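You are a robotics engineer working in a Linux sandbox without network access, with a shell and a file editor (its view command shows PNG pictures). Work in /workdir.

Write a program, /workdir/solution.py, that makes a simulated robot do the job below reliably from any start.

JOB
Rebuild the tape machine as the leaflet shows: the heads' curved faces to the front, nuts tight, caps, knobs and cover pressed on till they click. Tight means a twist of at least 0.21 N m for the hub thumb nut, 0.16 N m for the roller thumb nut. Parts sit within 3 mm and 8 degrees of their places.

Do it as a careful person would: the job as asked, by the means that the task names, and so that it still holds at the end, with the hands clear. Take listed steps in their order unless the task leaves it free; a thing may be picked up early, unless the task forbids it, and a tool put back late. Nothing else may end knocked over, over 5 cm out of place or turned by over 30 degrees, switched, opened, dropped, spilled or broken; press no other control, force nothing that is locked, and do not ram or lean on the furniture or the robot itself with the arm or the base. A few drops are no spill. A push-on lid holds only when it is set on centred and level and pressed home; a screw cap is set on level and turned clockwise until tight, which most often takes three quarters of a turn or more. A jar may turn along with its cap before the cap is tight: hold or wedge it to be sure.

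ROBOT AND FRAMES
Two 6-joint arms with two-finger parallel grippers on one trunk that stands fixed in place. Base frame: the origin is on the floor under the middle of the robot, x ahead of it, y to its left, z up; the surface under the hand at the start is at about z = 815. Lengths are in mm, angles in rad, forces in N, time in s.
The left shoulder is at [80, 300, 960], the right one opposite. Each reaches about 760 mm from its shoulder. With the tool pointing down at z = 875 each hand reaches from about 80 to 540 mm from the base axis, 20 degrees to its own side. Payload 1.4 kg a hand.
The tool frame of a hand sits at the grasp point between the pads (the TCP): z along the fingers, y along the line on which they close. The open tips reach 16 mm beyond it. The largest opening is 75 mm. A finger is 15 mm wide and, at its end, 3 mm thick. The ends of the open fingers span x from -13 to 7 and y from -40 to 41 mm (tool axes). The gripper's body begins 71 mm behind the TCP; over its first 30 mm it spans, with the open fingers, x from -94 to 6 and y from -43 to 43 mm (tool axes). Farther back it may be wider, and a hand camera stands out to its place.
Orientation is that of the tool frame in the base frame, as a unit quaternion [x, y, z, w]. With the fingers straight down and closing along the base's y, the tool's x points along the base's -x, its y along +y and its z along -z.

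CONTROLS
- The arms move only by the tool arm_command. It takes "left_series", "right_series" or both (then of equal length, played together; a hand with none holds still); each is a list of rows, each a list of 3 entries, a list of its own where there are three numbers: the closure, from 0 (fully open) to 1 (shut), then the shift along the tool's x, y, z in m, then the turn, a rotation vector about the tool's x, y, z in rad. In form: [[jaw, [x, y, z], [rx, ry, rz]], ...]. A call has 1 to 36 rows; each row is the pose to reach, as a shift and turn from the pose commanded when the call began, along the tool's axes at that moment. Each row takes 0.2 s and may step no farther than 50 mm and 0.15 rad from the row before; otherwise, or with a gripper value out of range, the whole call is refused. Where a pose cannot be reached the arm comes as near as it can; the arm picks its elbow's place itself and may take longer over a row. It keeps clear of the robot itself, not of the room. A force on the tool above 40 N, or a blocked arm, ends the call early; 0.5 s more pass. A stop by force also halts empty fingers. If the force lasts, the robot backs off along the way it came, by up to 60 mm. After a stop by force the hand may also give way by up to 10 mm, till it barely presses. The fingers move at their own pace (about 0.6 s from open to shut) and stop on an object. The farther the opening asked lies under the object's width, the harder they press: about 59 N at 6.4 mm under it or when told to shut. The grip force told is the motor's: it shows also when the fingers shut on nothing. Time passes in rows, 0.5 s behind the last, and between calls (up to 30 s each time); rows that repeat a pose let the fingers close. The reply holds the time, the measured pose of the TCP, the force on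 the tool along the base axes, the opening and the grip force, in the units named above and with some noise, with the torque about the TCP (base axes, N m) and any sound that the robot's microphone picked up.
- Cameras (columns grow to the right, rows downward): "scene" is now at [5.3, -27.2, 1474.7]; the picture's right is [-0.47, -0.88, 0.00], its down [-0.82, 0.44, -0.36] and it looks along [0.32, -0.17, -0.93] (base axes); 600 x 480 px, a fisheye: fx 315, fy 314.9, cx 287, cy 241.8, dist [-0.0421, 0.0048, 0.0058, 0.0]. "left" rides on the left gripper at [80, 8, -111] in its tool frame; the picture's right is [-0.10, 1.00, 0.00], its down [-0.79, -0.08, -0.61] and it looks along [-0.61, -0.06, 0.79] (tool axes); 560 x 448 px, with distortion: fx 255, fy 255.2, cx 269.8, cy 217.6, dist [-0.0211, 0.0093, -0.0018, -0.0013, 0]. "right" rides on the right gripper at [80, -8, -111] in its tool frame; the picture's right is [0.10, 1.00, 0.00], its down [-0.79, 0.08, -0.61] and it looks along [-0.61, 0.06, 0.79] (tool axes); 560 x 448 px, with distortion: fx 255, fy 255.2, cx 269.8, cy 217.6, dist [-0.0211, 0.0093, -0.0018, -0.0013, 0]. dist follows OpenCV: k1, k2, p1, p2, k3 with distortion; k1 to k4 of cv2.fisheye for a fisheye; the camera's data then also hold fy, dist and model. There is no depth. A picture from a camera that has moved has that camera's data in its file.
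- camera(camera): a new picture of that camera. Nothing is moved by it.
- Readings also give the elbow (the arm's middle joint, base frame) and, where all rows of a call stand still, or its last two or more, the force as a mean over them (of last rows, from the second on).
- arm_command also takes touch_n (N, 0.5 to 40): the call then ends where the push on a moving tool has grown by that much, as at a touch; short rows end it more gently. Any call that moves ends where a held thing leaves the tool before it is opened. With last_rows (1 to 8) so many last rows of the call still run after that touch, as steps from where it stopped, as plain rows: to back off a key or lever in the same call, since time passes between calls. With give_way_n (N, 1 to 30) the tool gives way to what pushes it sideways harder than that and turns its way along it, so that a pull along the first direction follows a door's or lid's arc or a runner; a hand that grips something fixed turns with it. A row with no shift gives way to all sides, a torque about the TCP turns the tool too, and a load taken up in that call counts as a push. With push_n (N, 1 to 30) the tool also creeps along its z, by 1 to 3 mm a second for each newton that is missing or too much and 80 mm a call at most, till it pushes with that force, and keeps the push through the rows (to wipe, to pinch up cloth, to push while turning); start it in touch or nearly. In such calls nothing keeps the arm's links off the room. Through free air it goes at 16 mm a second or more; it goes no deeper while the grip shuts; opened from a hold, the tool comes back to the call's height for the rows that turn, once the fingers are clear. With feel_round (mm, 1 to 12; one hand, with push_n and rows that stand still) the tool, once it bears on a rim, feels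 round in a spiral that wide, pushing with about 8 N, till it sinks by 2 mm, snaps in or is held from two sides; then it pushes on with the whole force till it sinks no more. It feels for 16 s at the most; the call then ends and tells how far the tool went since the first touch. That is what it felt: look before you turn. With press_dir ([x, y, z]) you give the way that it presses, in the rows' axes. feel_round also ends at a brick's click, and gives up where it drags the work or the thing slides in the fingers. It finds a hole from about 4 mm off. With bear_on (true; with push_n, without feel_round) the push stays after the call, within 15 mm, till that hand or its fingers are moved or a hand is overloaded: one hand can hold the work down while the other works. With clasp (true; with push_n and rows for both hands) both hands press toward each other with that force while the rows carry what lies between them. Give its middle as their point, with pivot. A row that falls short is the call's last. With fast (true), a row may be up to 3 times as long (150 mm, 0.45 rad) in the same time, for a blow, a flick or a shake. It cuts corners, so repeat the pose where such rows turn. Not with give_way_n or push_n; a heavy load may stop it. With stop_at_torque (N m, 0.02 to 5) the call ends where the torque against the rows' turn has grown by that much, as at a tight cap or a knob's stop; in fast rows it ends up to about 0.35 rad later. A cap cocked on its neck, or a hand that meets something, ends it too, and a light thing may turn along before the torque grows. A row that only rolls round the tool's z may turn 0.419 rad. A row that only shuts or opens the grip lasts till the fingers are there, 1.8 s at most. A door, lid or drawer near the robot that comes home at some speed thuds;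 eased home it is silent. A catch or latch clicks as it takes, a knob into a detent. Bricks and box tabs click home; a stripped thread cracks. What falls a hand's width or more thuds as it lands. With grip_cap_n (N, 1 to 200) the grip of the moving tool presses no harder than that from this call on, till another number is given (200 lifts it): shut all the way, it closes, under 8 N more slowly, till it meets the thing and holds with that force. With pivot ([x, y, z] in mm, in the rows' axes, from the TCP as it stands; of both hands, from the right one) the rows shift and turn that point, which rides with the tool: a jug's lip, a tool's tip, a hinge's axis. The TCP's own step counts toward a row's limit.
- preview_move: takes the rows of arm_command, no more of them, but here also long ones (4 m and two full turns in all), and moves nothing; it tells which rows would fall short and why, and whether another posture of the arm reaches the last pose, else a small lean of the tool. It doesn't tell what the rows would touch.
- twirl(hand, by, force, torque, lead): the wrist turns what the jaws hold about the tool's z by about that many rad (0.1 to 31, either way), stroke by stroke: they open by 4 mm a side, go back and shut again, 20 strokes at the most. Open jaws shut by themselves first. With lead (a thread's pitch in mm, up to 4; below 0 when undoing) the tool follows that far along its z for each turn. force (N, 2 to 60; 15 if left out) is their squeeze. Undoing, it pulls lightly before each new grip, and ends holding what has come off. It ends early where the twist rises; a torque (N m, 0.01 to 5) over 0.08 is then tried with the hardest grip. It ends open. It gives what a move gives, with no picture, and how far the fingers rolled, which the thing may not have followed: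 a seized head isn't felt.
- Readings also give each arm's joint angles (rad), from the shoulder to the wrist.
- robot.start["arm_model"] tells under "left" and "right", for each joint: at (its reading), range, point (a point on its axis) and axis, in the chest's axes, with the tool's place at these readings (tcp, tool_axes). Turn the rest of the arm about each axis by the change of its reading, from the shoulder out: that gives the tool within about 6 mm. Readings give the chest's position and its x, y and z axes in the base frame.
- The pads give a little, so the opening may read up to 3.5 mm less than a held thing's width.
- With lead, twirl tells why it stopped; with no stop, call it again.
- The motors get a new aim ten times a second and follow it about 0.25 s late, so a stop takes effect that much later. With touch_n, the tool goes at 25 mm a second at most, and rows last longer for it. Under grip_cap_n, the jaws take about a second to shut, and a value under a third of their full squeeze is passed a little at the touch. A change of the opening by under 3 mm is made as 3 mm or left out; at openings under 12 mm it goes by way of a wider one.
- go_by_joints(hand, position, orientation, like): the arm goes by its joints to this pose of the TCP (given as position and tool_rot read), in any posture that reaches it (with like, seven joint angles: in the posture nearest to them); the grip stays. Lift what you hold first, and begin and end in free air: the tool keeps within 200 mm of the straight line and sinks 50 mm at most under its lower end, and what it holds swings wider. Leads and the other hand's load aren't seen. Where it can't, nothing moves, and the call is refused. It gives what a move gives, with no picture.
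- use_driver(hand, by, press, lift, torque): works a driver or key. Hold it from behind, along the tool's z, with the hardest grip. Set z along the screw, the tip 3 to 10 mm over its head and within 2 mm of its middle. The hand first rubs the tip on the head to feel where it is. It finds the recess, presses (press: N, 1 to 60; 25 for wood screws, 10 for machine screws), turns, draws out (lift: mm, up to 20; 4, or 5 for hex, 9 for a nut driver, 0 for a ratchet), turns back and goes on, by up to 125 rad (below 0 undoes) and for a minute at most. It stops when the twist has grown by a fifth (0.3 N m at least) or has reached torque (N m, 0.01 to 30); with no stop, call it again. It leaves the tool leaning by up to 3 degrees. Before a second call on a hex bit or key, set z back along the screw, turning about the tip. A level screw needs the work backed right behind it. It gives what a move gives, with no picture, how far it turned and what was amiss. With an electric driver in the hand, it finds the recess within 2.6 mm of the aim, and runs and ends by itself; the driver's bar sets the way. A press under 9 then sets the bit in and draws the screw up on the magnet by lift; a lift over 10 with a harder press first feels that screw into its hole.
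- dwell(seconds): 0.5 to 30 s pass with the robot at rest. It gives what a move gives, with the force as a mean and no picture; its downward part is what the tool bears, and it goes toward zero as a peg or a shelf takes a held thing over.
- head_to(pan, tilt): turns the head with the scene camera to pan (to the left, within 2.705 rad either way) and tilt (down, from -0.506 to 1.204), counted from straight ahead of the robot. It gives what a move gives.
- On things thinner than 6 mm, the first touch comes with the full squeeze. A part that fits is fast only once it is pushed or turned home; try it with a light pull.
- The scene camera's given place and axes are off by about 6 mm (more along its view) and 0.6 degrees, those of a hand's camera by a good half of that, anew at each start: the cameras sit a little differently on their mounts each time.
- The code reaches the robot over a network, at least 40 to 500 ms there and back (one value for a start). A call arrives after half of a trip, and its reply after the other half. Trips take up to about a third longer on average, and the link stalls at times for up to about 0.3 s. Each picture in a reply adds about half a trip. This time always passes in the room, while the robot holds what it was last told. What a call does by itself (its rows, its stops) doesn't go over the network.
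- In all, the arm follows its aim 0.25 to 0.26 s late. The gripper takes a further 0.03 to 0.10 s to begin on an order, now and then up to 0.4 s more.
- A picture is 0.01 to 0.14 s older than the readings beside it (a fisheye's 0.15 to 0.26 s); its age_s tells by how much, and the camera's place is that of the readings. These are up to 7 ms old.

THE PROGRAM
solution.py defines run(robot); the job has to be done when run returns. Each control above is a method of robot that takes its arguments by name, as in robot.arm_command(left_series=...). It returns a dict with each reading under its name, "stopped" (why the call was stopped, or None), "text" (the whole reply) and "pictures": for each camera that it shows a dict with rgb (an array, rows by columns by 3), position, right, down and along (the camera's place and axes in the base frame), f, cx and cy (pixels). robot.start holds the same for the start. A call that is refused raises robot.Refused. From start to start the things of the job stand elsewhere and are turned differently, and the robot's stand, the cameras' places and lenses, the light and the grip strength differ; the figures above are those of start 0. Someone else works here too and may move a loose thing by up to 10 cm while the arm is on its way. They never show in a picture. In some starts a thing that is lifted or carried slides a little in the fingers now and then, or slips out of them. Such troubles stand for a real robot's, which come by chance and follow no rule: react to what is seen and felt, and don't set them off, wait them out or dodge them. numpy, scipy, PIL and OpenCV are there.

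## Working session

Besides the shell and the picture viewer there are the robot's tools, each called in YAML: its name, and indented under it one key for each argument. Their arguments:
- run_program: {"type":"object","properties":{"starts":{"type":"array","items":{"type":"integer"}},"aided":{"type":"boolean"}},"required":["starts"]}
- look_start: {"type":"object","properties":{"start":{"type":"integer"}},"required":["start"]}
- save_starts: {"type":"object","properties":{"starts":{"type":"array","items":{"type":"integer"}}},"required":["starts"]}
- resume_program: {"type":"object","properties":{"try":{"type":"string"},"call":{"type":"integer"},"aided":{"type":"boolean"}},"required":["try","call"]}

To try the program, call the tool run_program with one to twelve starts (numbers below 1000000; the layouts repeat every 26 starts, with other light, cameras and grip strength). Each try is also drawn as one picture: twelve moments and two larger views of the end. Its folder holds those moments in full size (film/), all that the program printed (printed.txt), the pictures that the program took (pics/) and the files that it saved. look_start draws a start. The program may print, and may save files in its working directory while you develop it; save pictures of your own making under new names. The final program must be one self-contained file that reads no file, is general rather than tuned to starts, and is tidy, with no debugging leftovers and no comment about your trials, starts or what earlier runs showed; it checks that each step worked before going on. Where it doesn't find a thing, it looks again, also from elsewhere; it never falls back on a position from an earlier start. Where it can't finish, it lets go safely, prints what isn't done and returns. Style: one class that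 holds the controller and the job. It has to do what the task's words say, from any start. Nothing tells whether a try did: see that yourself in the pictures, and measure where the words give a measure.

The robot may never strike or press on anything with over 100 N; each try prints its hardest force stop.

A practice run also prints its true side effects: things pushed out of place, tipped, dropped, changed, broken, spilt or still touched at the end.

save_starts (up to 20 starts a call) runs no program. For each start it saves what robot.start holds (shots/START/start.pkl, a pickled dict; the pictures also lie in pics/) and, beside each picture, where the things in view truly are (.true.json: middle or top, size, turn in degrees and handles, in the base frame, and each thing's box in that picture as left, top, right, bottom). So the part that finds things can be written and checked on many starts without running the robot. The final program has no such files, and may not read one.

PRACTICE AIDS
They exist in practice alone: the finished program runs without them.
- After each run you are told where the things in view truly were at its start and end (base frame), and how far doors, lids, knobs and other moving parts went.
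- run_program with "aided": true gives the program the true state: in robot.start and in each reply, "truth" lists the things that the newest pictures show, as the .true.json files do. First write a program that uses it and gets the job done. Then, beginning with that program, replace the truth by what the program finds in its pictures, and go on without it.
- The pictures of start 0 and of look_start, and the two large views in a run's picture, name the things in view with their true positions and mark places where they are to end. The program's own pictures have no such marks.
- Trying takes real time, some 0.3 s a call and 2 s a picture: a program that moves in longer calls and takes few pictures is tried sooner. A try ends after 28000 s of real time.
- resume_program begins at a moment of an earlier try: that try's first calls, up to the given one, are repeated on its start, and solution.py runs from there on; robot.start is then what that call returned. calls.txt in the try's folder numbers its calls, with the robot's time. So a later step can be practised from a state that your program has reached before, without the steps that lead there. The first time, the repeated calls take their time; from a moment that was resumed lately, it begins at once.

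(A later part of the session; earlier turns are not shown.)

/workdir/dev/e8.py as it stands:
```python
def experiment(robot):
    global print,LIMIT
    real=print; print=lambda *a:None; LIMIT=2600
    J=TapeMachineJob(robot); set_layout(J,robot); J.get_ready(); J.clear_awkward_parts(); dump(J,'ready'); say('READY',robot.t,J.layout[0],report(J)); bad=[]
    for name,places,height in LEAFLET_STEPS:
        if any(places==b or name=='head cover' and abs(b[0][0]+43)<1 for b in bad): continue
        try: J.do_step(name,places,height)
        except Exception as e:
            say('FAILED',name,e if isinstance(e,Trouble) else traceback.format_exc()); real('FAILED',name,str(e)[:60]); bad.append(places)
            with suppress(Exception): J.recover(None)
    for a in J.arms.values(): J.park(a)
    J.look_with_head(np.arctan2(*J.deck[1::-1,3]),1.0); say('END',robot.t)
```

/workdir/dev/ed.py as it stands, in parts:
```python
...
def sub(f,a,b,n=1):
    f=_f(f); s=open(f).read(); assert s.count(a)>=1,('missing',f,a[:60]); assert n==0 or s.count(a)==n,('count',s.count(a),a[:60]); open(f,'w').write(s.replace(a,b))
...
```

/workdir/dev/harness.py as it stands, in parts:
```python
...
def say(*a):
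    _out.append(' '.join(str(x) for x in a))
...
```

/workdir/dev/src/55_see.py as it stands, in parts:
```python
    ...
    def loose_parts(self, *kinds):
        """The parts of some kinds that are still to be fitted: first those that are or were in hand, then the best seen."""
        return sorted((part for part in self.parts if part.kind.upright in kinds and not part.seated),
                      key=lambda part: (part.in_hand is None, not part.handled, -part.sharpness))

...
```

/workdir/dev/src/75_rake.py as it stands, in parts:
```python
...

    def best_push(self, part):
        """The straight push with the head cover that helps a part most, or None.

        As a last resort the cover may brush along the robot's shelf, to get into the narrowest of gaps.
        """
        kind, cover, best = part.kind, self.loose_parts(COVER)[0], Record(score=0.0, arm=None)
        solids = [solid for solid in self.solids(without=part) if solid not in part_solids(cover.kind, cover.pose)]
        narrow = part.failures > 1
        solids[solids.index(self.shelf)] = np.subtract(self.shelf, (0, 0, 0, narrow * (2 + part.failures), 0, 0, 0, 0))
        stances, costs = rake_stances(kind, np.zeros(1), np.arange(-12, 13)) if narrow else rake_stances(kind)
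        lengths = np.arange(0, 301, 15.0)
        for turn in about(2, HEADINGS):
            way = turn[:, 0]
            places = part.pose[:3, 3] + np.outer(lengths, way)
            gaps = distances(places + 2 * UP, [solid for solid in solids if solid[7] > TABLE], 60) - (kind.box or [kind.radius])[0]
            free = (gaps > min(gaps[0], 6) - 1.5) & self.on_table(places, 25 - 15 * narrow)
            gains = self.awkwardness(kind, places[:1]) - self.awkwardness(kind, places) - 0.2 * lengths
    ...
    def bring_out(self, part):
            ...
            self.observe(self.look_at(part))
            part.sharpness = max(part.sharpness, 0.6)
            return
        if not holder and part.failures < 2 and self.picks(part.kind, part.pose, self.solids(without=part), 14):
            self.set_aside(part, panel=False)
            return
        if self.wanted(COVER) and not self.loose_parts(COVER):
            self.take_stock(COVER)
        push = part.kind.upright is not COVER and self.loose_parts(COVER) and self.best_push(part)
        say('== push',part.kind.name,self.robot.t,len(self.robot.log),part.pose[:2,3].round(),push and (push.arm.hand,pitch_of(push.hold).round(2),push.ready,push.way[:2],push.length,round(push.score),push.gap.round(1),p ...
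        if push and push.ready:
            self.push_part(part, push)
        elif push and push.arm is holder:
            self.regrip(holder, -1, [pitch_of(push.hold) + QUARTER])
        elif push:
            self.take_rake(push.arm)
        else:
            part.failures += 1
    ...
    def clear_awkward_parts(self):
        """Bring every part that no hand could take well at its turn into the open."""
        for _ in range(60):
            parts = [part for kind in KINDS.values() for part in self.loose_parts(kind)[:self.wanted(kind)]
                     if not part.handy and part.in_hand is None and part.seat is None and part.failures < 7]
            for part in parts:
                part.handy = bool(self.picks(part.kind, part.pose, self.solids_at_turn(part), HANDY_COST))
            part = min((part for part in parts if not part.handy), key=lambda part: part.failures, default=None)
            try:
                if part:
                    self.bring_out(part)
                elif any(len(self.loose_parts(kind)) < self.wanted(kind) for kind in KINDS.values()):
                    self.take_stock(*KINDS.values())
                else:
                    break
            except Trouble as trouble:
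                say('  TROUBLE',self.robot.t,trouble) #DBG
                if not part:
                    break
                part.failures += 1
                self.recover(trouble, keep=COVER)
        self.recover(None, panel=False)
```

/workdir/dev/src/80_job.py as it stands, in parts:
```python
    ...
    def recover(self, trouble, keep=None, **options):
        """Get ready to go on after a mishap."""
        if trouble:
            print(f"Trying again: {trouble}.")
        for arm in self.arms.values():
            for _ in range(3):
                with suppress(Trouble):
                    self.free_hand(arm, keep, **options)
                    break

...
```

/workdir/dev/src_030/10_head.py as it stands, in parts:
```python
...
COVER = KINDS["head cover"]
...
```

```bash
cd /workdir/dev; cat > /tmp/ed1.py <<'EOF'
from ed import *
sub('75_rake','''    def best_push(self, part):
        """The straight push with the head cover that helps a part most, or None.

        As a last resort the cover may brush along the robot's shelf, to get into the narrowest of gaps.
        """''','''    def best_push(self, part, narrow):
        """The straight push with the head cover that helps a part most, or None.

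        With narrow, the cover may brush along the robot's shelf to get into the narrowest of gaps.
        """''')
sub('75_rake','''        narrow = part.failures > 1
''','')
sub('75_rake','''        push = part.kind.upright is not COVER and self.loose_parts(COVER) and self.best_push(part)
''','''        push = None
        if part.kind.upright is not COVER and self.loose_parts(COVER):
            push = self.best_push(part, False) or part.failures > 1 and self.best_push(part, True)
''')
sub('75_rake','except Trouble as trouble:','except MISHAPS as trouble:')
sub('80_job','''            except Trouble as trouble:
                say('  TROUBLE',self.robot.t,trouble) #DBG''','''            except MISHAPS as trouble:
                say('  TROUBLE',self.robot.t,trouble if isinstance(trouble,Trouble) else traceback.format_exc()) #DBG''')
sub('75_rake',"say('  TROUBLE',self.robot.t,trouble) #DBG","say('  TROUBLE',self.robot.t,trouble if isinstance(trouble,Trouble) else traceback.format_exc()) #DBG")
sub('80_job','''                with suppress(Trouble):
                    self.free_hand''','''                with suppress(*MISHAPS):
                    self.free_hand''')
sub('80_job','''        except Trouble as trouble:
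            print(f"Stopped: {trouble}.  Not done: {', '.join(name for name, _, _ in steps)}.")
        for arm in self.arms.values():
            with suppress(Trouble):''','''        except MISHAPS as trouble:
            print(f"Stopped: {trouble}.  Not done: {', '.join(name for name, _, _ in steps)}.")
            self.recover(None)
        for arm in self.arms.values():
            with suppress(*MISHAPS):''')
EOF
python3 /tmp/ed1.py; cat src/10_head.py; cat build.py; cat harness.py | head -60
```

```text
"""Rebuild the tape machine as its leaflet shows.

Everything is worked out in the deck's frame: origin in the middle of the top panel, x to the back, y to the left,
z up, lengths in mm.  The cameras find their own poses from the deck's edges; those poses calibrate the arms, and the
same pictures tell where a part stands or how it sits in the fingers.
"""
from contextlib import suppress

import cv2
import numpy as np
from scipy.ndimage import gaussian_filter, gaussian_filter1d
from scipy.spatial import cKDTree
from scipy.spatial.transform import Rotation


class Record:
    """A bundle of named values."""

    def __init__(self, **values):
        vars(self).update(values)


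HANDS = ("left", "right")
UP = np.array([0.0, 0.0, 1.0])

# The machine.
PANEL_HEIGHT = 815.0
TABLE = -75.0
DECK_HALF = np.array([125.0, 200.0])
DECK_CORNERS = np.array([(x, y, 0.0) for x in (-125, 0, 125) for y in (-200, 0, 200)])
SPINDLES, GUIDES, SHAFTS = ((55, 115), (55, -115)), ((-45, 155), (-45, -155)), ((-98, 125), (-98, 70))
CAPSTAN, PINCH_POST = (-28, -88), (-66, -94)
POSTS = [  # places, radius, height
    (SPINDLES, 4, 52), (GUIDES, 4, 30), (SHAFTS, 3, 15), ([CAPSTAN], 4, 26), ([PINCH_POST], 4, 32),
    ([(-40, y) for y in (-40, -28, -6, 6, 28, 40)], 2.5, 13)]


def new_kind(**values):
    kind = Record(attitude=np.eye(4), waist=values["height"], **values)
    kind.upright = kind
    return kind


def round_kind(name, paints, fit, bore, *outline, grip=None, floor=0.0, torque=0.0, pitch=0.0):
    """A turned part.  Its outline runs from foot to top, as (radius, height, 1 where a crease shows)."""
    radius, height = np.max(outline, 0)[:2]
    top = (bore, height - 3, 0) if outline[-1][0] == bore else (0, height, 0)
    return new_kind(name=name, paints=paints, fit=fit, bore=bore, profile=np.array([(bore, 3, 0), (bore, 0, 1), *outline, top], float),
                    box=None, radius=float(radius), height=float(height), grip=grip or 2.0 * radius, floor=floor, torque=torque, pitch=pitch)


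def box_kind(name, paints, fit, deep, wide, height):
    return new_kind(name=name, paints=paints, fit=fit, box=(deep, wide), radius=np.hypot(deep, wide), height=height, floor=0.0)


# Its parts, with the paints of top and side.  A head has its curved face toward its own -x.
KINDS = {kind.name: kind for kind in (
    box_kind("erase head", ("red", "red"), "loose", 11.5, 12, 23),
    box_kind("record head", ("blue", "blue"), "loose", 11.5, 12, 23),
    box_kind("playback head", ("green", "green"), "loose", 11.5, 12, 23),
    box_kind("head cover", ("cream", "cream"), "click", 20.5, 53.5, 34),
    round_kind("pinch roller", ("black", "black"), "loose", 4.2,
               (16, 0, 0), (18, 2, 0), (18, 18, 0), (16, 20, 0), (9.3, 20, 1), (4.2, 20, 1)),
    round_kind("capstan sleeve", ("brass", "brass"), "loose", 4.05,
               (7.6, 0, 1), (8, 0.4, 0), (8, 23.6, 0), (7.6, 24, 0), (4.05, 24, 1)),
    round_kind("roller thumb nut", ("brass", "brass"), "screw", 4.05,
               (8, 0, 1), (8, 4.5, 0), (12.6, 4.5, 0), (13, 4.9, 0), (13, 14.8, 0), (11.8, 16, 0), (4.05, 16, 1),
               floor=3.5, torque=0.16, pitch=1.4),
    round_kind("guide roller", ("white", "white"), "loose", 4.1,
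               (14, 0, 1), (14, 4, 1), (12.35, 5.5, 0), (12.35, 14.5, 0), (14, 16, 0), (14, 20, 1), (4.1, 20, 1)),
    round_kind("roller cap", ("yellow", "yellow"), "click", 4.1, (9.7, 0, 0), (10, 0.3, 0), (10, 12.5, 0), (8.8, 14, 0)),
    round_kind("reel table", ("black", "steel"), "loose", 4.1,
               (27, 0, 1), (28, 1, 0), (28, 12.3, 0), (25.8, 12.3, 1), (25.8, 14, 0)),
    round_kind("hub adaptor", ("orange", "orange"), "loose", 4.05,
               (24, 0, 1), (24, 3.5, 1), (19, 3.5, 1), (19, 22.6, 1), (16, 26, 1), (4.05, 26, 1), grip=38.0, floor=4.0),
    round_kind("hub thumb nut", ("black", "black"), "screw", 4.1,
               (9, 0, 1), (9, 4.6, 0), (15.5, 4.6, 0), (16, 5.1, 0), (16, 14.5, 0), (14.5, 16, 0), (4.1, 16, 1),
               floor=3.5, torque=0.21, pitch=1.2),
    round_kind("level knob", ("steel", "black"), "click", 3.1, (11.5, 0, 1), (12, 0.5, 0), (12, 17.5, 0), (10.55, 20, 1)))}
SAME_BOTH_WAYS = ("pinch roller", "capstan sleeve", "guide roller")
HEAD_HOLES, HEAD_SEAM, COVER_WALL = ((3, 6), (3, -6)), 10.0, 3.0
PAINTS = {  # brightness, redness and greenness against the table's, and the spread of each
    "black": (-0.9, 0.48, -0.04, 0.35, 0.12, 0.04), "black shade": (-1.25, 0.15, -0.03, 0.45, 0.2, 0.04),
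    "blue": (0, -0.25, -0.07, 0.2, 0.15, 0.04), "blue shade": (-0.9, -0.5, -0.05, 0.3, 0.2, 0.04),
    "brass": (-0.16, 1.3, 0.12, 0.3, 0.4, 0.1), "brass shade": (-0.75, 0.8, 0.14, 0.3, 0.45, 0.1),
    "cream": (0.6, 0.57, -0.02, 0.15, 0.08, 0.03), "cream shade": (0.03, 0.57, -0.01, 0.3, 0.12, 0.03),
    "green": (-0.1, 0.33, 0.36, 0.2, 0.12, 0.12), "green shade": (-0.9, 0, 0.3, 0.3, 0.2, 0.12),
    "orange": (0.04, 1.55, 0.04, 0.2, 0.35, 0.06), "orange shade": (-0.5, 1.9, 0.03, 0.3, 0.4, 0.08),
    "red": (-0.13, 1.3, -0.41, 0.2, 0.3, 0.12), "red shade": (-0.85, 1.05, -0.48, 0.3, 0.35, 0.15),
    "steel": (0.2, 0.49, -0.04, 0.28, 0.12, 0.03), "steel shade": (-0.45, 0.15, -0.03, 0.35, 0.2, 0.03),
    "white": (0.58, 0.43, -0.05, 0.15, 0.08, 0.03), "white shade": (0.2, 0.43, -0.05, 0.3, 0.1, 0.03),
    "yellow": (0.25, 1.2, 0.23, 0.15, 0.35, 0.08), "yellow shade": (-0.15, 1.25, 0.26, 0.25, 0.4, 0.1)}
HEAD_HUES = {"erase head": (0, 0.15, -1), "record head": (0, -0.6, 0), "playback head": (0, 0, 1)}
BARE_TABLE, ANY_PAINT = (-0.05, 0, 0, 0.2, 0.05, 0.02), (-0.2, 0.5, 0, 0.7, 0.6, 0.15)
SHADOWS = [(-0.5, 0.03, 0, 0.25, 0.06, 0.02), (-1.2, 0.23, 0, 0.25, 0.06, 0.03)]
CASE_PAINTS = [(-0.5, 0.7, -0.1, 0.45, 0.28, 0.03), (-0.8, 0.42, -0.03, 0.35, 0.14, 0.03), (0.3, 0.6, -0.03, 0.13, 0.07, 0.02)]
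LEAFLET_STEPS = [  # what goes where, and at which height its foot comes to rest
    ("erase head", [(-43, 34)], 4), ("record head", [(-43, 0)], 4), ("playback head", [(-43, -34)], 4),
    ("pinch roller", [PINCH_POST], 0), ("capstan sleeve", [CAPSTAN], 0), ("roller thumb nut", [PINCH_POST], 20),
    ("head cover", [(-40, 0)], 0), ("guide roller", GUIDES, 0), ("roller cap", GUIDES, 21), ("reel table", SPINDLES, 0),
    ("hub adaptor", SPINDLES, 14), ("hub thumb nut", SPINDLES, 40), ("level knob", SHAFTS, 2)]
COUNTS = {name: len(places) for name, places, _ in LEAFLET_STEPS}
SEATS = {name: [(*place, height) for place in places] for name, places, height in LEAFLET_STEPS}
COVER = KINDS["head cover"]

# The arms.
FULL_OPENING = 75.0
BODY = [[0, 0, 0, 155, 426, 0, 800, 855], [66, 300, 0, 0, 0, 49, 855, 1010], [66, -300, 0, 0, 0, 49, 855, 1010]]
BODY_GUARDS = np.array([(84, 0, -123, 23), (-50, 0, -140, 39)] + [   # balls on the hand that the robot keeps off its body
    (x, side * y, z, radius) for side in (1, -1) for x, y, z, radius in ((-3, 37, 0, 23), (-5, 49, -54, 26), (-83, 49, -61, 25))])
CAMERA_MOUNTS = {"left": (80.2, 8.2, -110.2, -0.4958, -0.5474, 1.6025),
                 "right": (80.2, -8.2, -110.2, -0.5332, -0.4838, 1.4165)}
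ARM_ERRORS = np.r_[[12.0] * 3, [0.03] * 3,               # shoulder's place and turn
                   [0.03] * 6,                           # joint zeros
                   [0.006] * 4,                          # sag under the arm's weight
                   [2.5] * 3, [0.005] * 3,               # camera on its mount
                   [0.7] * 3]                            # link lengths
HEADINGS = np.arange(-24, 24) * np.pi / 24
PITCHES = np.arange(-6, 11) / 10
STYLES = sorted((  # ways to grip: leaning sideways, off the middle, high up, with little room round the part, coming in aslant
    Record(lean=lean, shift=shift, shallow=shallow, spare=spare, slant=slant,
           cost=12 * abs(lean) + 3.5 * abs(shift) ** 1.5 + 3 * shallow + (spare < 10) + 0.5 * slant)
    for lean in (0, 0.1, -0.1, 0.2, -0.2, 0.3, -0.3, 0.42, -0.42) for shift in (0, 0.5, -0.5, 1, -1) for shallow in (False, True)
    for spare, slant in ((14, 0), (7, 0), (7, 0.8))), key=lambda style: style.cost)
STRAIGHTEST_ELBOW = 0.25
JOINT_STIFFNESS = np.array([80.0, 80.0, 80.0, 10.0, 10.0, 10.0])   # N m per rad
DITHER = np.array([0.005, 0.009, -0.011, 0.008, 0.006, 0.006])
CLIMB_STEPS = np.array([(7 * np.cos(slope) * np.cos(way), 7 * np.cos(slope) * np.sin(way), 7 * np.sin(slope), *turn)
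                        for turn in [(0, 0, 0), *np.eye(3) * 0.04, *np.eye(3) * -0.04]
                        for slope, count in ((np.pi / 2, 1), (0.9, 8), (0.05, 8)) for way in np.arange(count) * np.pi / 4])
SEARCH_SPOTS = np.stack(np.meshgrid(*[np.linspace(-8, 8, 65)] * 2, indexing="ij"), -1)
NEIGHBOURS = np.array([(x, y, 0.0) for x in (0, -1, 1) for y in (0, -1, 1)])
SIZE_DOUBT = 0.008
LEAST_GAP = 1.5
SPOOL_RADIUS = 89.0
SUNK_IN = 2.4
PECK_DEPTH = 14.0
ARC_STEP = 0.05
RELAY_COST = 6.0
HANDY_COST = 8.0
RAKE_PITCHES = (-0.62, -1.05, -1.45)   # of the fingers against the lying cover; it is picked up with the first
RAKE_WIDTH = 2 * COVER.box[0]
RAKE_GAP, RAKE_LEAD = 4.0, 5.0         # under the rake, and between it and the part as it is let down
PAD = np.array([-2.0, 0.0, 7.0])       # the point of the tool that a held part turns about
LEAST_PITCH, MOST_PITCH = -0.65, 0.88  # of a hand that grips something on the ground
QUARTER = np.pi / 2
JOINT_PLAY = np.array([0.0012, 0.0008, 0.0008, 0.0015, 0.0015, 0.002])

import sys,glob,os
d=os.path.dirname(os.path.abspath(__file__))
def source(): return ''.join(open(f).read() for f in sorted(glob.glob(d+'/src/*.py')))
if __name__=='__main__':
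    s=source()
    if len(sys.argv)==1: s=''.join(l for l in s.splitlines(True) if '#DBG' not in l)
    if len(sys.argv)>1: s+=open(d+'/harness.py').read()+''.join(open(f).read() for f in sys.argv[1:])
    compile(s,'solution.py','exec'); open(d+'/../solution.py','w').write(s)

# ===== practice harness (not part of the final program) =====
import pickle, time, traceback
np.set_printoptions(precision=2, suppress=True, linewidth=200)
LIMIT=1900
class TimeUp(BaseException): pass
class Logged:
    def __init__(s, robot):
        s.r, s.start, s.Refused, s.log, s.t = robot, robot.start, robot.Refused, [], 0
        s.real={}; s.t0=time.time(); s.add('start', {}, robot.start)
    def add(s, n, k, r):
        r = dict(r); r['pictures'] = {c: {**p, 'rgb': None} for c, p in r.get('pictures', {}).items()}
        s.t = r.get('time', s.t); s.last = r
        s.log.append((n, k, r))
    def __getattr__(s, n):
        def f(**k):
            t=time.time(); r = getattr(s.r, n)(**k); s.real[n]=s.real.get(n,0)+time.time()-t; s.add(n, k, r)
            if s.t>LIMIT: raise TimeUp()
            return r
        return f
    def save(s):
        pickle.dump(s.log, open('log.pkl', 'wb')); pickle.dump(_views, open('views.pkl', 'wb'))
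_out = []; _views = {}
def _recorded(method):
    def f(J, *a, **k):
        v = method(J, *a, **k); arm = v.arm; v.call = len(J.robot.log) - 1
        _views[v.call] = dict({k: x for k, x in vars(v).items() if k not in ('image', 'hidden', 'arm', 'fit', 'tones')}, hand=arm and arm.hand,
            opening=arm and arm.opening, load=arm and arm.load and (arm.load.kind.name, arm.load.in_hand), deck=J.deck,
            parts=[(p.kind.name, p.pose.copy(), p.seated) for p in J.parts if p.in_hand is None and p.kind],
            shapes=[([p.kind.upright]+FALLEN[p.kind.upright]).index(p.kind) for p in J.parts if p.in_hand is None and p.kind])
        return v
    return f
TapeMachineJob.look = _recorded(TapeMachineJob.look)
TapeMachineJob.look_with_head = _recorded(TapeMachineJob.look_with_head)
def dump(J,tag):
    plain=lambda r:{k:v for k,v in vars(r).items()}
    d={k:v for k,v in vars(J).items() if k in('fixtures','table','deck','spots','sharpness')}
    d['parts']=[{**plain(p),'kind':p.kind.name,'votes':{}} for p in J.parts]
    d['arms']={h:{**plain(a),'load':None,'viewpoints':None,'last_view':{k:v for k,v in vars(a.last_view).items() if k in('focal','centre','fisheye','distortion','pose')}} for h,a in J.arms.items()}
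    pickle.dump(d,open(f'state_{tag}.pkl','wb'))
def say(*a):
    _out.append(' '.join(str(x) for x in a))
def run(robot):
    lg = Logged(robot)
    try:
        experiment(lg)
    except TimeUp: say('TIME UP'); print('time up')
    except Exception:
        say(traceback.format_exc()); print(traceback.format_exc()[-400:])
    finally:
        say('REAL',round(time.time()-lg.t0),{k:round(v) for k,v in lg.real.items()},'cpu',round(time.process_time()),'sim',lg.t); lg.save(); open('out.txt', 'w').write('\n'.join(_out) + '\n')Traceback (most recent call last):
  File "/tmp/ed1.py", line 1, in <module>
    from ed import *
ModuleNotFoundError: No module named 'ed'
```

```bash
cd /workdir/dev; cat src/60_plan.py
```

```text
    # ------------------------------------------------------------------------------------------------------ planning

    def solids(self, without=None, fixed=True):
        return self.fixtures * fixed + [solid for part in self.parts if part is not without and part.in_hand is None
                                        for solid in part_solids(part.kind, part.pose)]

    def solids_at_turn(self, part):
        """The solids as they will stand when the leaflet comes to a part."""
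        names = list(SEATS)
        turn = names.index(part.kind.name)
        return (self.fixtures + [solid for name in names[:turn] for seat in SEATS[name] for solid in part_solids(KINDS[name], pose(seat))]
                + [solid for other in self.parts if other is not part and other.in_hand is None and names.index(other.kind.name) >= turn
                   for solid in part_solids(other.kind, other.pose)])

    def reaches(self, places):
        """How far places are from each arm's foot, on the level."""
        return np.array([np.linalg.norm((places - carried(arm.base, arm.foot[None]))[:, :2], axis=1) for arm in self.arms.values()])

    def walls(self):
        return [solid for solid in self.fixtures if solid[7] > TABLE + 30 and solid[4] > 100]

    @staticmethod
    def clearance(arm, angles, opening, solids, load=None, most=12.0, off_body=1.0):
        """How near the arm, the hand and points that it carries come to any solid.  Fingertips may go nearer to tops."""
        tools = true_tool(arm, angles)
        fingers = FINGER_POINTS[:, :3] + vectors(0, np.multiply.outer(opening, FINGER_POINTS[:, 3] / 2), 0)
        points = carried(tools, fingers) + np.outer(FINGER_POINTS[:, 2] > -1, 3 * UP)
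        if load is not None:
            points = np.concatenate([points, carried(tools, load) + 3 * UP], -2)
        joints = carried(arm.base, arm_frames(arm, angles)[1])
        links = np.einsum("lj,njk->nlk", [[0, 1, 0, 0], [0, .6, .4, 0], [0, .3, .7, 0], [0, 0, 1, 0], [0, 0, 0, 1]], joints)
        gaps = distances(np.concatenate([carried(tools, HAND_BALLS[:, :3]), links], -2), solids, most + 45)
        return np.min([distances(points, solids, most).min(-1), (gaps - np.r_[HAND_BALLS[:, 3], [45] * 5]).min(-1),
                       body_room(arm, angles) - off_body], 0)

    def rate(self, arm, tools, outs, openings, solids, limits=np.inf):
        """The cost of having the tool at poses and of leaving them by the ways out; endless where it is over the limits."""
        angles, away = angles_for(arm, tools), angles_for(arm, pose(outs) @ tools)
        room = np.minimum(joint_room(arm, angles), joint_room(arm, away))
        costs = (np.maximum(0.3 - room, 0) / 0.13) ** 2 + 2 * (1 + tools[:, 2, 2]) + 0.15 * angles[:, 5] ** 2
        open_ = np.flatnonzero((room > 0.03) & (costs < limits))
        gaps, openings = np.zeros(len(tools)), np.broadcast_to(openings, len(tools))
        gaps[open_] = 12
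        for share in (0.0, 1.0, 0.3, 0.6):
            if len(open_):
                way = angles[open_] + share * (away - angles)[open_]
                gaps[open_] = np.minimum(gaps[open_], self.clearance(arm, way, openings[open_], solids))
                open_ = open_[gaps[open_] > LEAST_GAP]
        return np.where(gaps > LEAST_GAP, costs + (np.maximum(7 - gaps, 0) / 2.2) ** 2, np.inf)

    def picks(self, kind, frame, solids, most=1e3, styles=STYLES):
        """The best grips on a standing part, one for each hand and way of holding it."""
        heading, pitch = (a.ravel() for a in np.meshgrid(HEADINGS, PITCHES))
        sides = np.round(heading / (np.pi / 2), 2) % 4 * bool(kind.box)
        middle, best = frame[:3, 3] + kind.height / 2 * UP, {}
        for style in styles:
            limit = min([pick.cost + RELAY_COST for pick in best.values()] + [most])
            if style.cost > limit - 3:
                break
            tools, outs, widths, firm = holds(kind, heading, pitch, style)
            openings = widths + style.spare + 3 * (sides % 1 > 0)
            extra = np.where(firm & (openings <= FULL_OPENING), style.cost + 3 * (sides % 1 > 0), np.inf)
            tools_there, outs = frame @ tools, outs @ frame[:3, :3].T
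            for arm in self.arms.values():
                blind = ~unblocked(middle, (tools_there @ arm.mount)[:, :3, 3] + outs, self.walls())
                costs = self.rate(arm, tools_there, outs, openings, solids, limit - extra) + extra + 2 * blind
                for i in np.flatnonzero(costs < limit):
                    key = (arm.hand, sides[i], pitch[i], style.lean, style.shift, style.shallow)
                    if key not in best or costs[i] < best[key].cost:
                        best[key] = Record(arm=arm, cost=costs[i], hold=tools[i], out=outs[i], width=widths[i], blind=blind[i],
                                           opening=openings[i], shift=style.shift, weak=style.shallow or abs(style.shift) == 1,
                                           square=sides[i] % 1 == 0 and style.lean == 0)
        return sorted(best.values(), key=lambda pick: pick.cost)

    def best_put(self, arm, hold, width, frames, rise, solids, extra=0.0):
        """Of a part's possible poses, the one that a hand with this hold sets it in best."""
        costs = self.rate(arm, frames @ hold, np.tile(rise * UP, (len(frames), 1)), width + 6, solids) + extra
        return Record(cost=costs.min(), frame=frames[np.argmin(costs)])

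    def best_seating(self, arm, hold, width, kind, seat, solids):
        if kind is not kind.upright:
            return Record(cost=0 if abs((inverse(kind.attitude) @ hold)[2, 1]) < 0.1 else np.inf)
        yaws = {"head cover": [0, np.pi]}.get(kind.name, [0] if kind.box else HEADINGS)
        grazing = (max(0.0, pitch_of(hold) - 0.4) / 0.16) ** 2
        return self.best_put(arm, hold, width, seat @ pose(axes=about(2, yaws)), entry_height(seat) + 8, solids, grazing)

    def direct_move(self, picks, kind, seat, solids):
        """The cheapest of the grips that let a part be seated as it is held."""
        best = Record(cost=np.inf, pick=None, direct=True)
        for pick in picks:
            if pick.square and pick.cost < best.cost:
                cost = pick.cost + 9 * pick.weak + self.best_seating(pick.arm, pick.hold, pick.width, kind, seat, solids).cost
                if cost < best.cost:
                    best = Record(cost=cost, pick=pick, direct=True)
        return best

    def free_spots(self, radius, solids, near, panel=True, count=12):
        """The best places on the table, and on the panel, to stand something of a radius on."""
        spots = np.vstack([plan_grid((-240, -440), (160, 441), 20, TABLE).reshape(-1, 3)]
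                          + [plan_grid((-100, -170), (105, 171), 10, 0.0).reshape(-1, 3)] * panel)
        room = distances(spots + 2.5 * UP, [solid for solid in solids if solid[7] > 2 or TABLE < solid[7] < 0], 70)
        room = np.minimum(room, np.where(spots[:, 2] == 0, (DECK_HALF - (0, 12) - np.abs(spots[:, :2])).min(1) + 12,
                                         distances(spots + 5 * UP, self.fixtures[:1], 200) - 30)) - min(radius, 30)
        unseen = np.vstack([self.spots[~self.surveyed], 1e4 * UP])
        room[~self.on_table(spots, 80) | (spots[:, 2] < 0) & (cKDTree(unseen).query(spots)[0] < 40 + radius)] = 0
        reaches = self.reaches(spots)
        costs = (np.maximum((reaches.max(0) if panel else reaches.min(0)) - 440, 0) / 40 + np.maximum(30 - room, 0) / 6
                 + (spots[:, 2] < 0) + np.linalg.norm(spots - near, axis=1) / 300)
        chosen = []
        for i in np.argsort(costs):
            if room[i] > 12 and len(chosen) < count and all(np.linalg.norm(spots[i] - other) > 280 / count ** 0.5 for other in chosen):
                chosen.append(spots[i])
        return np.reshape(chosen, (-1, 3))

    def waiting_places(self, part, seat, panel=True, raker=None):
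        """Poses from which a part is easily taken to its seat, or by a given hand as a rake, and what that costs."""
        kind, solids = part.kind, self.solids(without=part)
        spots = self.free_spots((kind.box or [kind.radius])[0] + 3, solids, seat[:3, 3], panel, 70 if kind.upright is COVER else 12)
        frames = pose(spots[:, None], about(2, HEADINGS[::2 if raker else 6] if kind.box else [0.0])).reshape(-1, 4, 4)
        hulls, low = carried(frames, part_hull(kind)), frames[:, 2, 3] < 0
        gaps = [distances(hulls + 2.5 * UP, [solid for solid in solids if solid[7] > level + 2]).min(1) for level in (TABLE, 0)]
        frames = frames[np.where(low, gaps[0] > 8, (gaps[1] > 8) & (np.abs(hulls[..., :2]) < DECK_HALF - (0, 13)).all((1, 2)))]
        if not len(frames):
            raise Trouble(f"there is no room to stand the {kind.name}")
        if raker:
            plain = np.min([self.rake_costs(raker, frames, solids, pitch) for pitch in (0.0, 0.4)], (0, 2))
            far = 40 + self.reaches(frames[:, :3, 3])[HANDS.index(raker.hand)] / 10
            return frames, np.min([self.rake_costs(raker, frames, solids).min(1), 12 + plain, far], 0)
        onward = []
        for frame in frames:
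            picks = self.picks(kind, frame, solids, styles=STYLES[:1])
            onward.append(min(self.direct_move(picks, kind, seat, solids).cost, 14 + picks[0].cost if picks else 30) + 0.5 * (frame[2, 3] < 0))
        turns = pose(axes=about(2, (0, 0.26, -0.26) if kind.box else HEADINGS[::2]))
        return (frames[:, None] @ turns).reshape(-1, 4, 4), np.repeat(onward, len(turns))

    def relay_move(self, part, picks, seat, **options):
        """The cheapest of the grips that let a part be stood in a waiting place."""
        best, solids = Record(cost=np.inf, pick=None, direct=False), self.solids(without=part)
        frames, onward = self.waiting_places(part, seat, **options)
        for pick in picks[:20]:
            if pick.cost + onward.min() < best.cost:
                put = self.best_put(pick.arm, pick.hold, pick.width, frames, part.kind.height + 10, solids, onward)
                if pick.cost + put.cost < best.cost:
                    best = Record(cost=pick.cost + put.cost, pick=pick, direct=False, frame=put.frame)
        return best

    def plan_move(self, part, seat):
        """The grip for a part's next move: to its seat, or to a place from which it can be taken there better."""
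        solids = self.solids(without=part)
        picks = self.picks(part.kind, part.pose, solids)
        plan, detour = self.direct_move(picks, part.kind, seat, solids), RELAY_COST * (1 + part.moves)
        if picks and picks[0].cost + detour + 2 < plan.cost:
            relay = self.relay_move(part, picks, seat)
            if relay.cost + detour < plan.cost:
                return relay
        return plan

    @staticmethod
    def climb(arm, path, height, gaps_at):
        """Lengthen a path of joint angles till the tool is at a height, each step as clear of things as can be."""
        for _ in range(50):
            tool = true_tool(arm, path[-1])
            if tool[2, 3] >= height:
                break
            trials = angles_for(arm, pose(CLIMB_STEPS[:, :3]) @ tool @ from_twist(CLIMB_STEPS * (0, 0, 0, 1, 1, 1)))
            scores = (CLIMB_STEPS[:, 2] - 25 * np.abs(CLIMB_STEPS[:, 3:]).sum(1)
                      - 100 * np.maximum(0.1 - joint_room(arm, trials), 0))
            if np.argmax(scores) or gaps_at(trials[:1])[0] < 10:
                scores += 2 * np.minimum(gaps_at(trials), 10)
            path.append(trials[np.argmax(scores)])

    def travel(self, arm, goal):
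        """Take the tool to a pose through free air.  It comes from above, which leaves the joints the same lag each time."""
        solids, opening, load = self.solids(), max(arm.jaw, arm.opening), self.load_points(arm)

        def gaps_at(angles):
            return self.clearance(arm, np.asarray(angles), opening, solids, load, 22)

        up, down, best = [arm_angles(arm, arm.aim)], [angles_for(arm, goal)], (-np.inf, None)
        self.climb(arm, down, goal[2, 3] + 12, gaps_at)
        for height in (-10, 50, 80, 105, 130, 160, 200, 250):
            for way in (up, down):
                self.climb(arm, way, height, gaps_at)
            crossing = np.linspace(up[-1], down[-1], 40)
            places, gaps = true_tool(arm, crossing)[:, :3, 3], gaps_at(crossing)
            wanted = np.min([np.minimum(gaps[end] - 1 + 0.2 * np.linalg.norm((places - places[end])[:, :2], axis=1), 20)
                             for end in (0, -1)], 0)
            score = min((gaps - wanted).min(), 0) + 100 * min(gaps.min() - min(gaps[0], gaps[-1], 3), 0)
            if score > best[0]:
                best = (score, np.vstack([up, crossing, down[::-1]]))
            if score == 0:
                break
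        path = best[1]
        gaps = gaps_at(path)
        if gaps.min() < min(gaps[0], gaps[-1], 1.5) - 1.5:
            raise Trouble("there is no free way for the hand")
        arm.offset, arm.fell_short = np.eye(4), False
        self.follow(arm, path, np.clip(2.2 * gaps, 10, 45))
        if arm.fell_short or np.linalg.norm((arm.aim - arm.reading)[:3, 3]) > 12:
            arm.aim = arm.told = arm.reading
            self.move_straight(arm, goal, 12)

    def use(self, arm):
        self.working = arm
        for other in self.arms.values():
            if other is not arm:
                self.park(other)

    def park(self, arm):
        goal = self.parking_angles(arm)
        if np.abs(arm.angles - goal).max() > 0.1:
            self.travel(arm, true_tool(arm, goal))
```

```bash
cd /workdir/dev; PYTHONPATH=. python3 /tmp/ed1.py; grep -n -A4 "class Trouble" src/*; tail -5 src/45_find.py
```

```text
src/40_models.py:298:class Trouble(Exception):
src/40_models.py-299-    """A step did not go as it should."""
        contrast = foreignness(middles + ring * (SPOOL_RADIUS - 5) + 12 * UP) - foreignness(middles + ring * (SPOOL_RADIUS + 9) + 6 * UP)
        middle, radius = middles[np.argmax(contrast.mean(1)), 0], max(thickness.max(), SPOOL_RADIUS) + 8
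        solids.append(cylinder(*middle[:2], radius, TABLE, TABLE + 18))
        thickness[np.linalg.norm(grid - middle, axis=-1) < radius + 20] = 0
    return table, solids
```

```bash
cd /workdir/dev; cat >> src/40_models.py <<'EOF'


MISHAPS = (Trouble, ValueError)   # the second is what a search among no options at all ends in
EOF
python3 build.py aid.py ec.py e8.py && python3 -c "import ast;ast.parse(open('/workdir/solution.py').read());print('ok')"; cp -r src src_031
```

```text
ok
```

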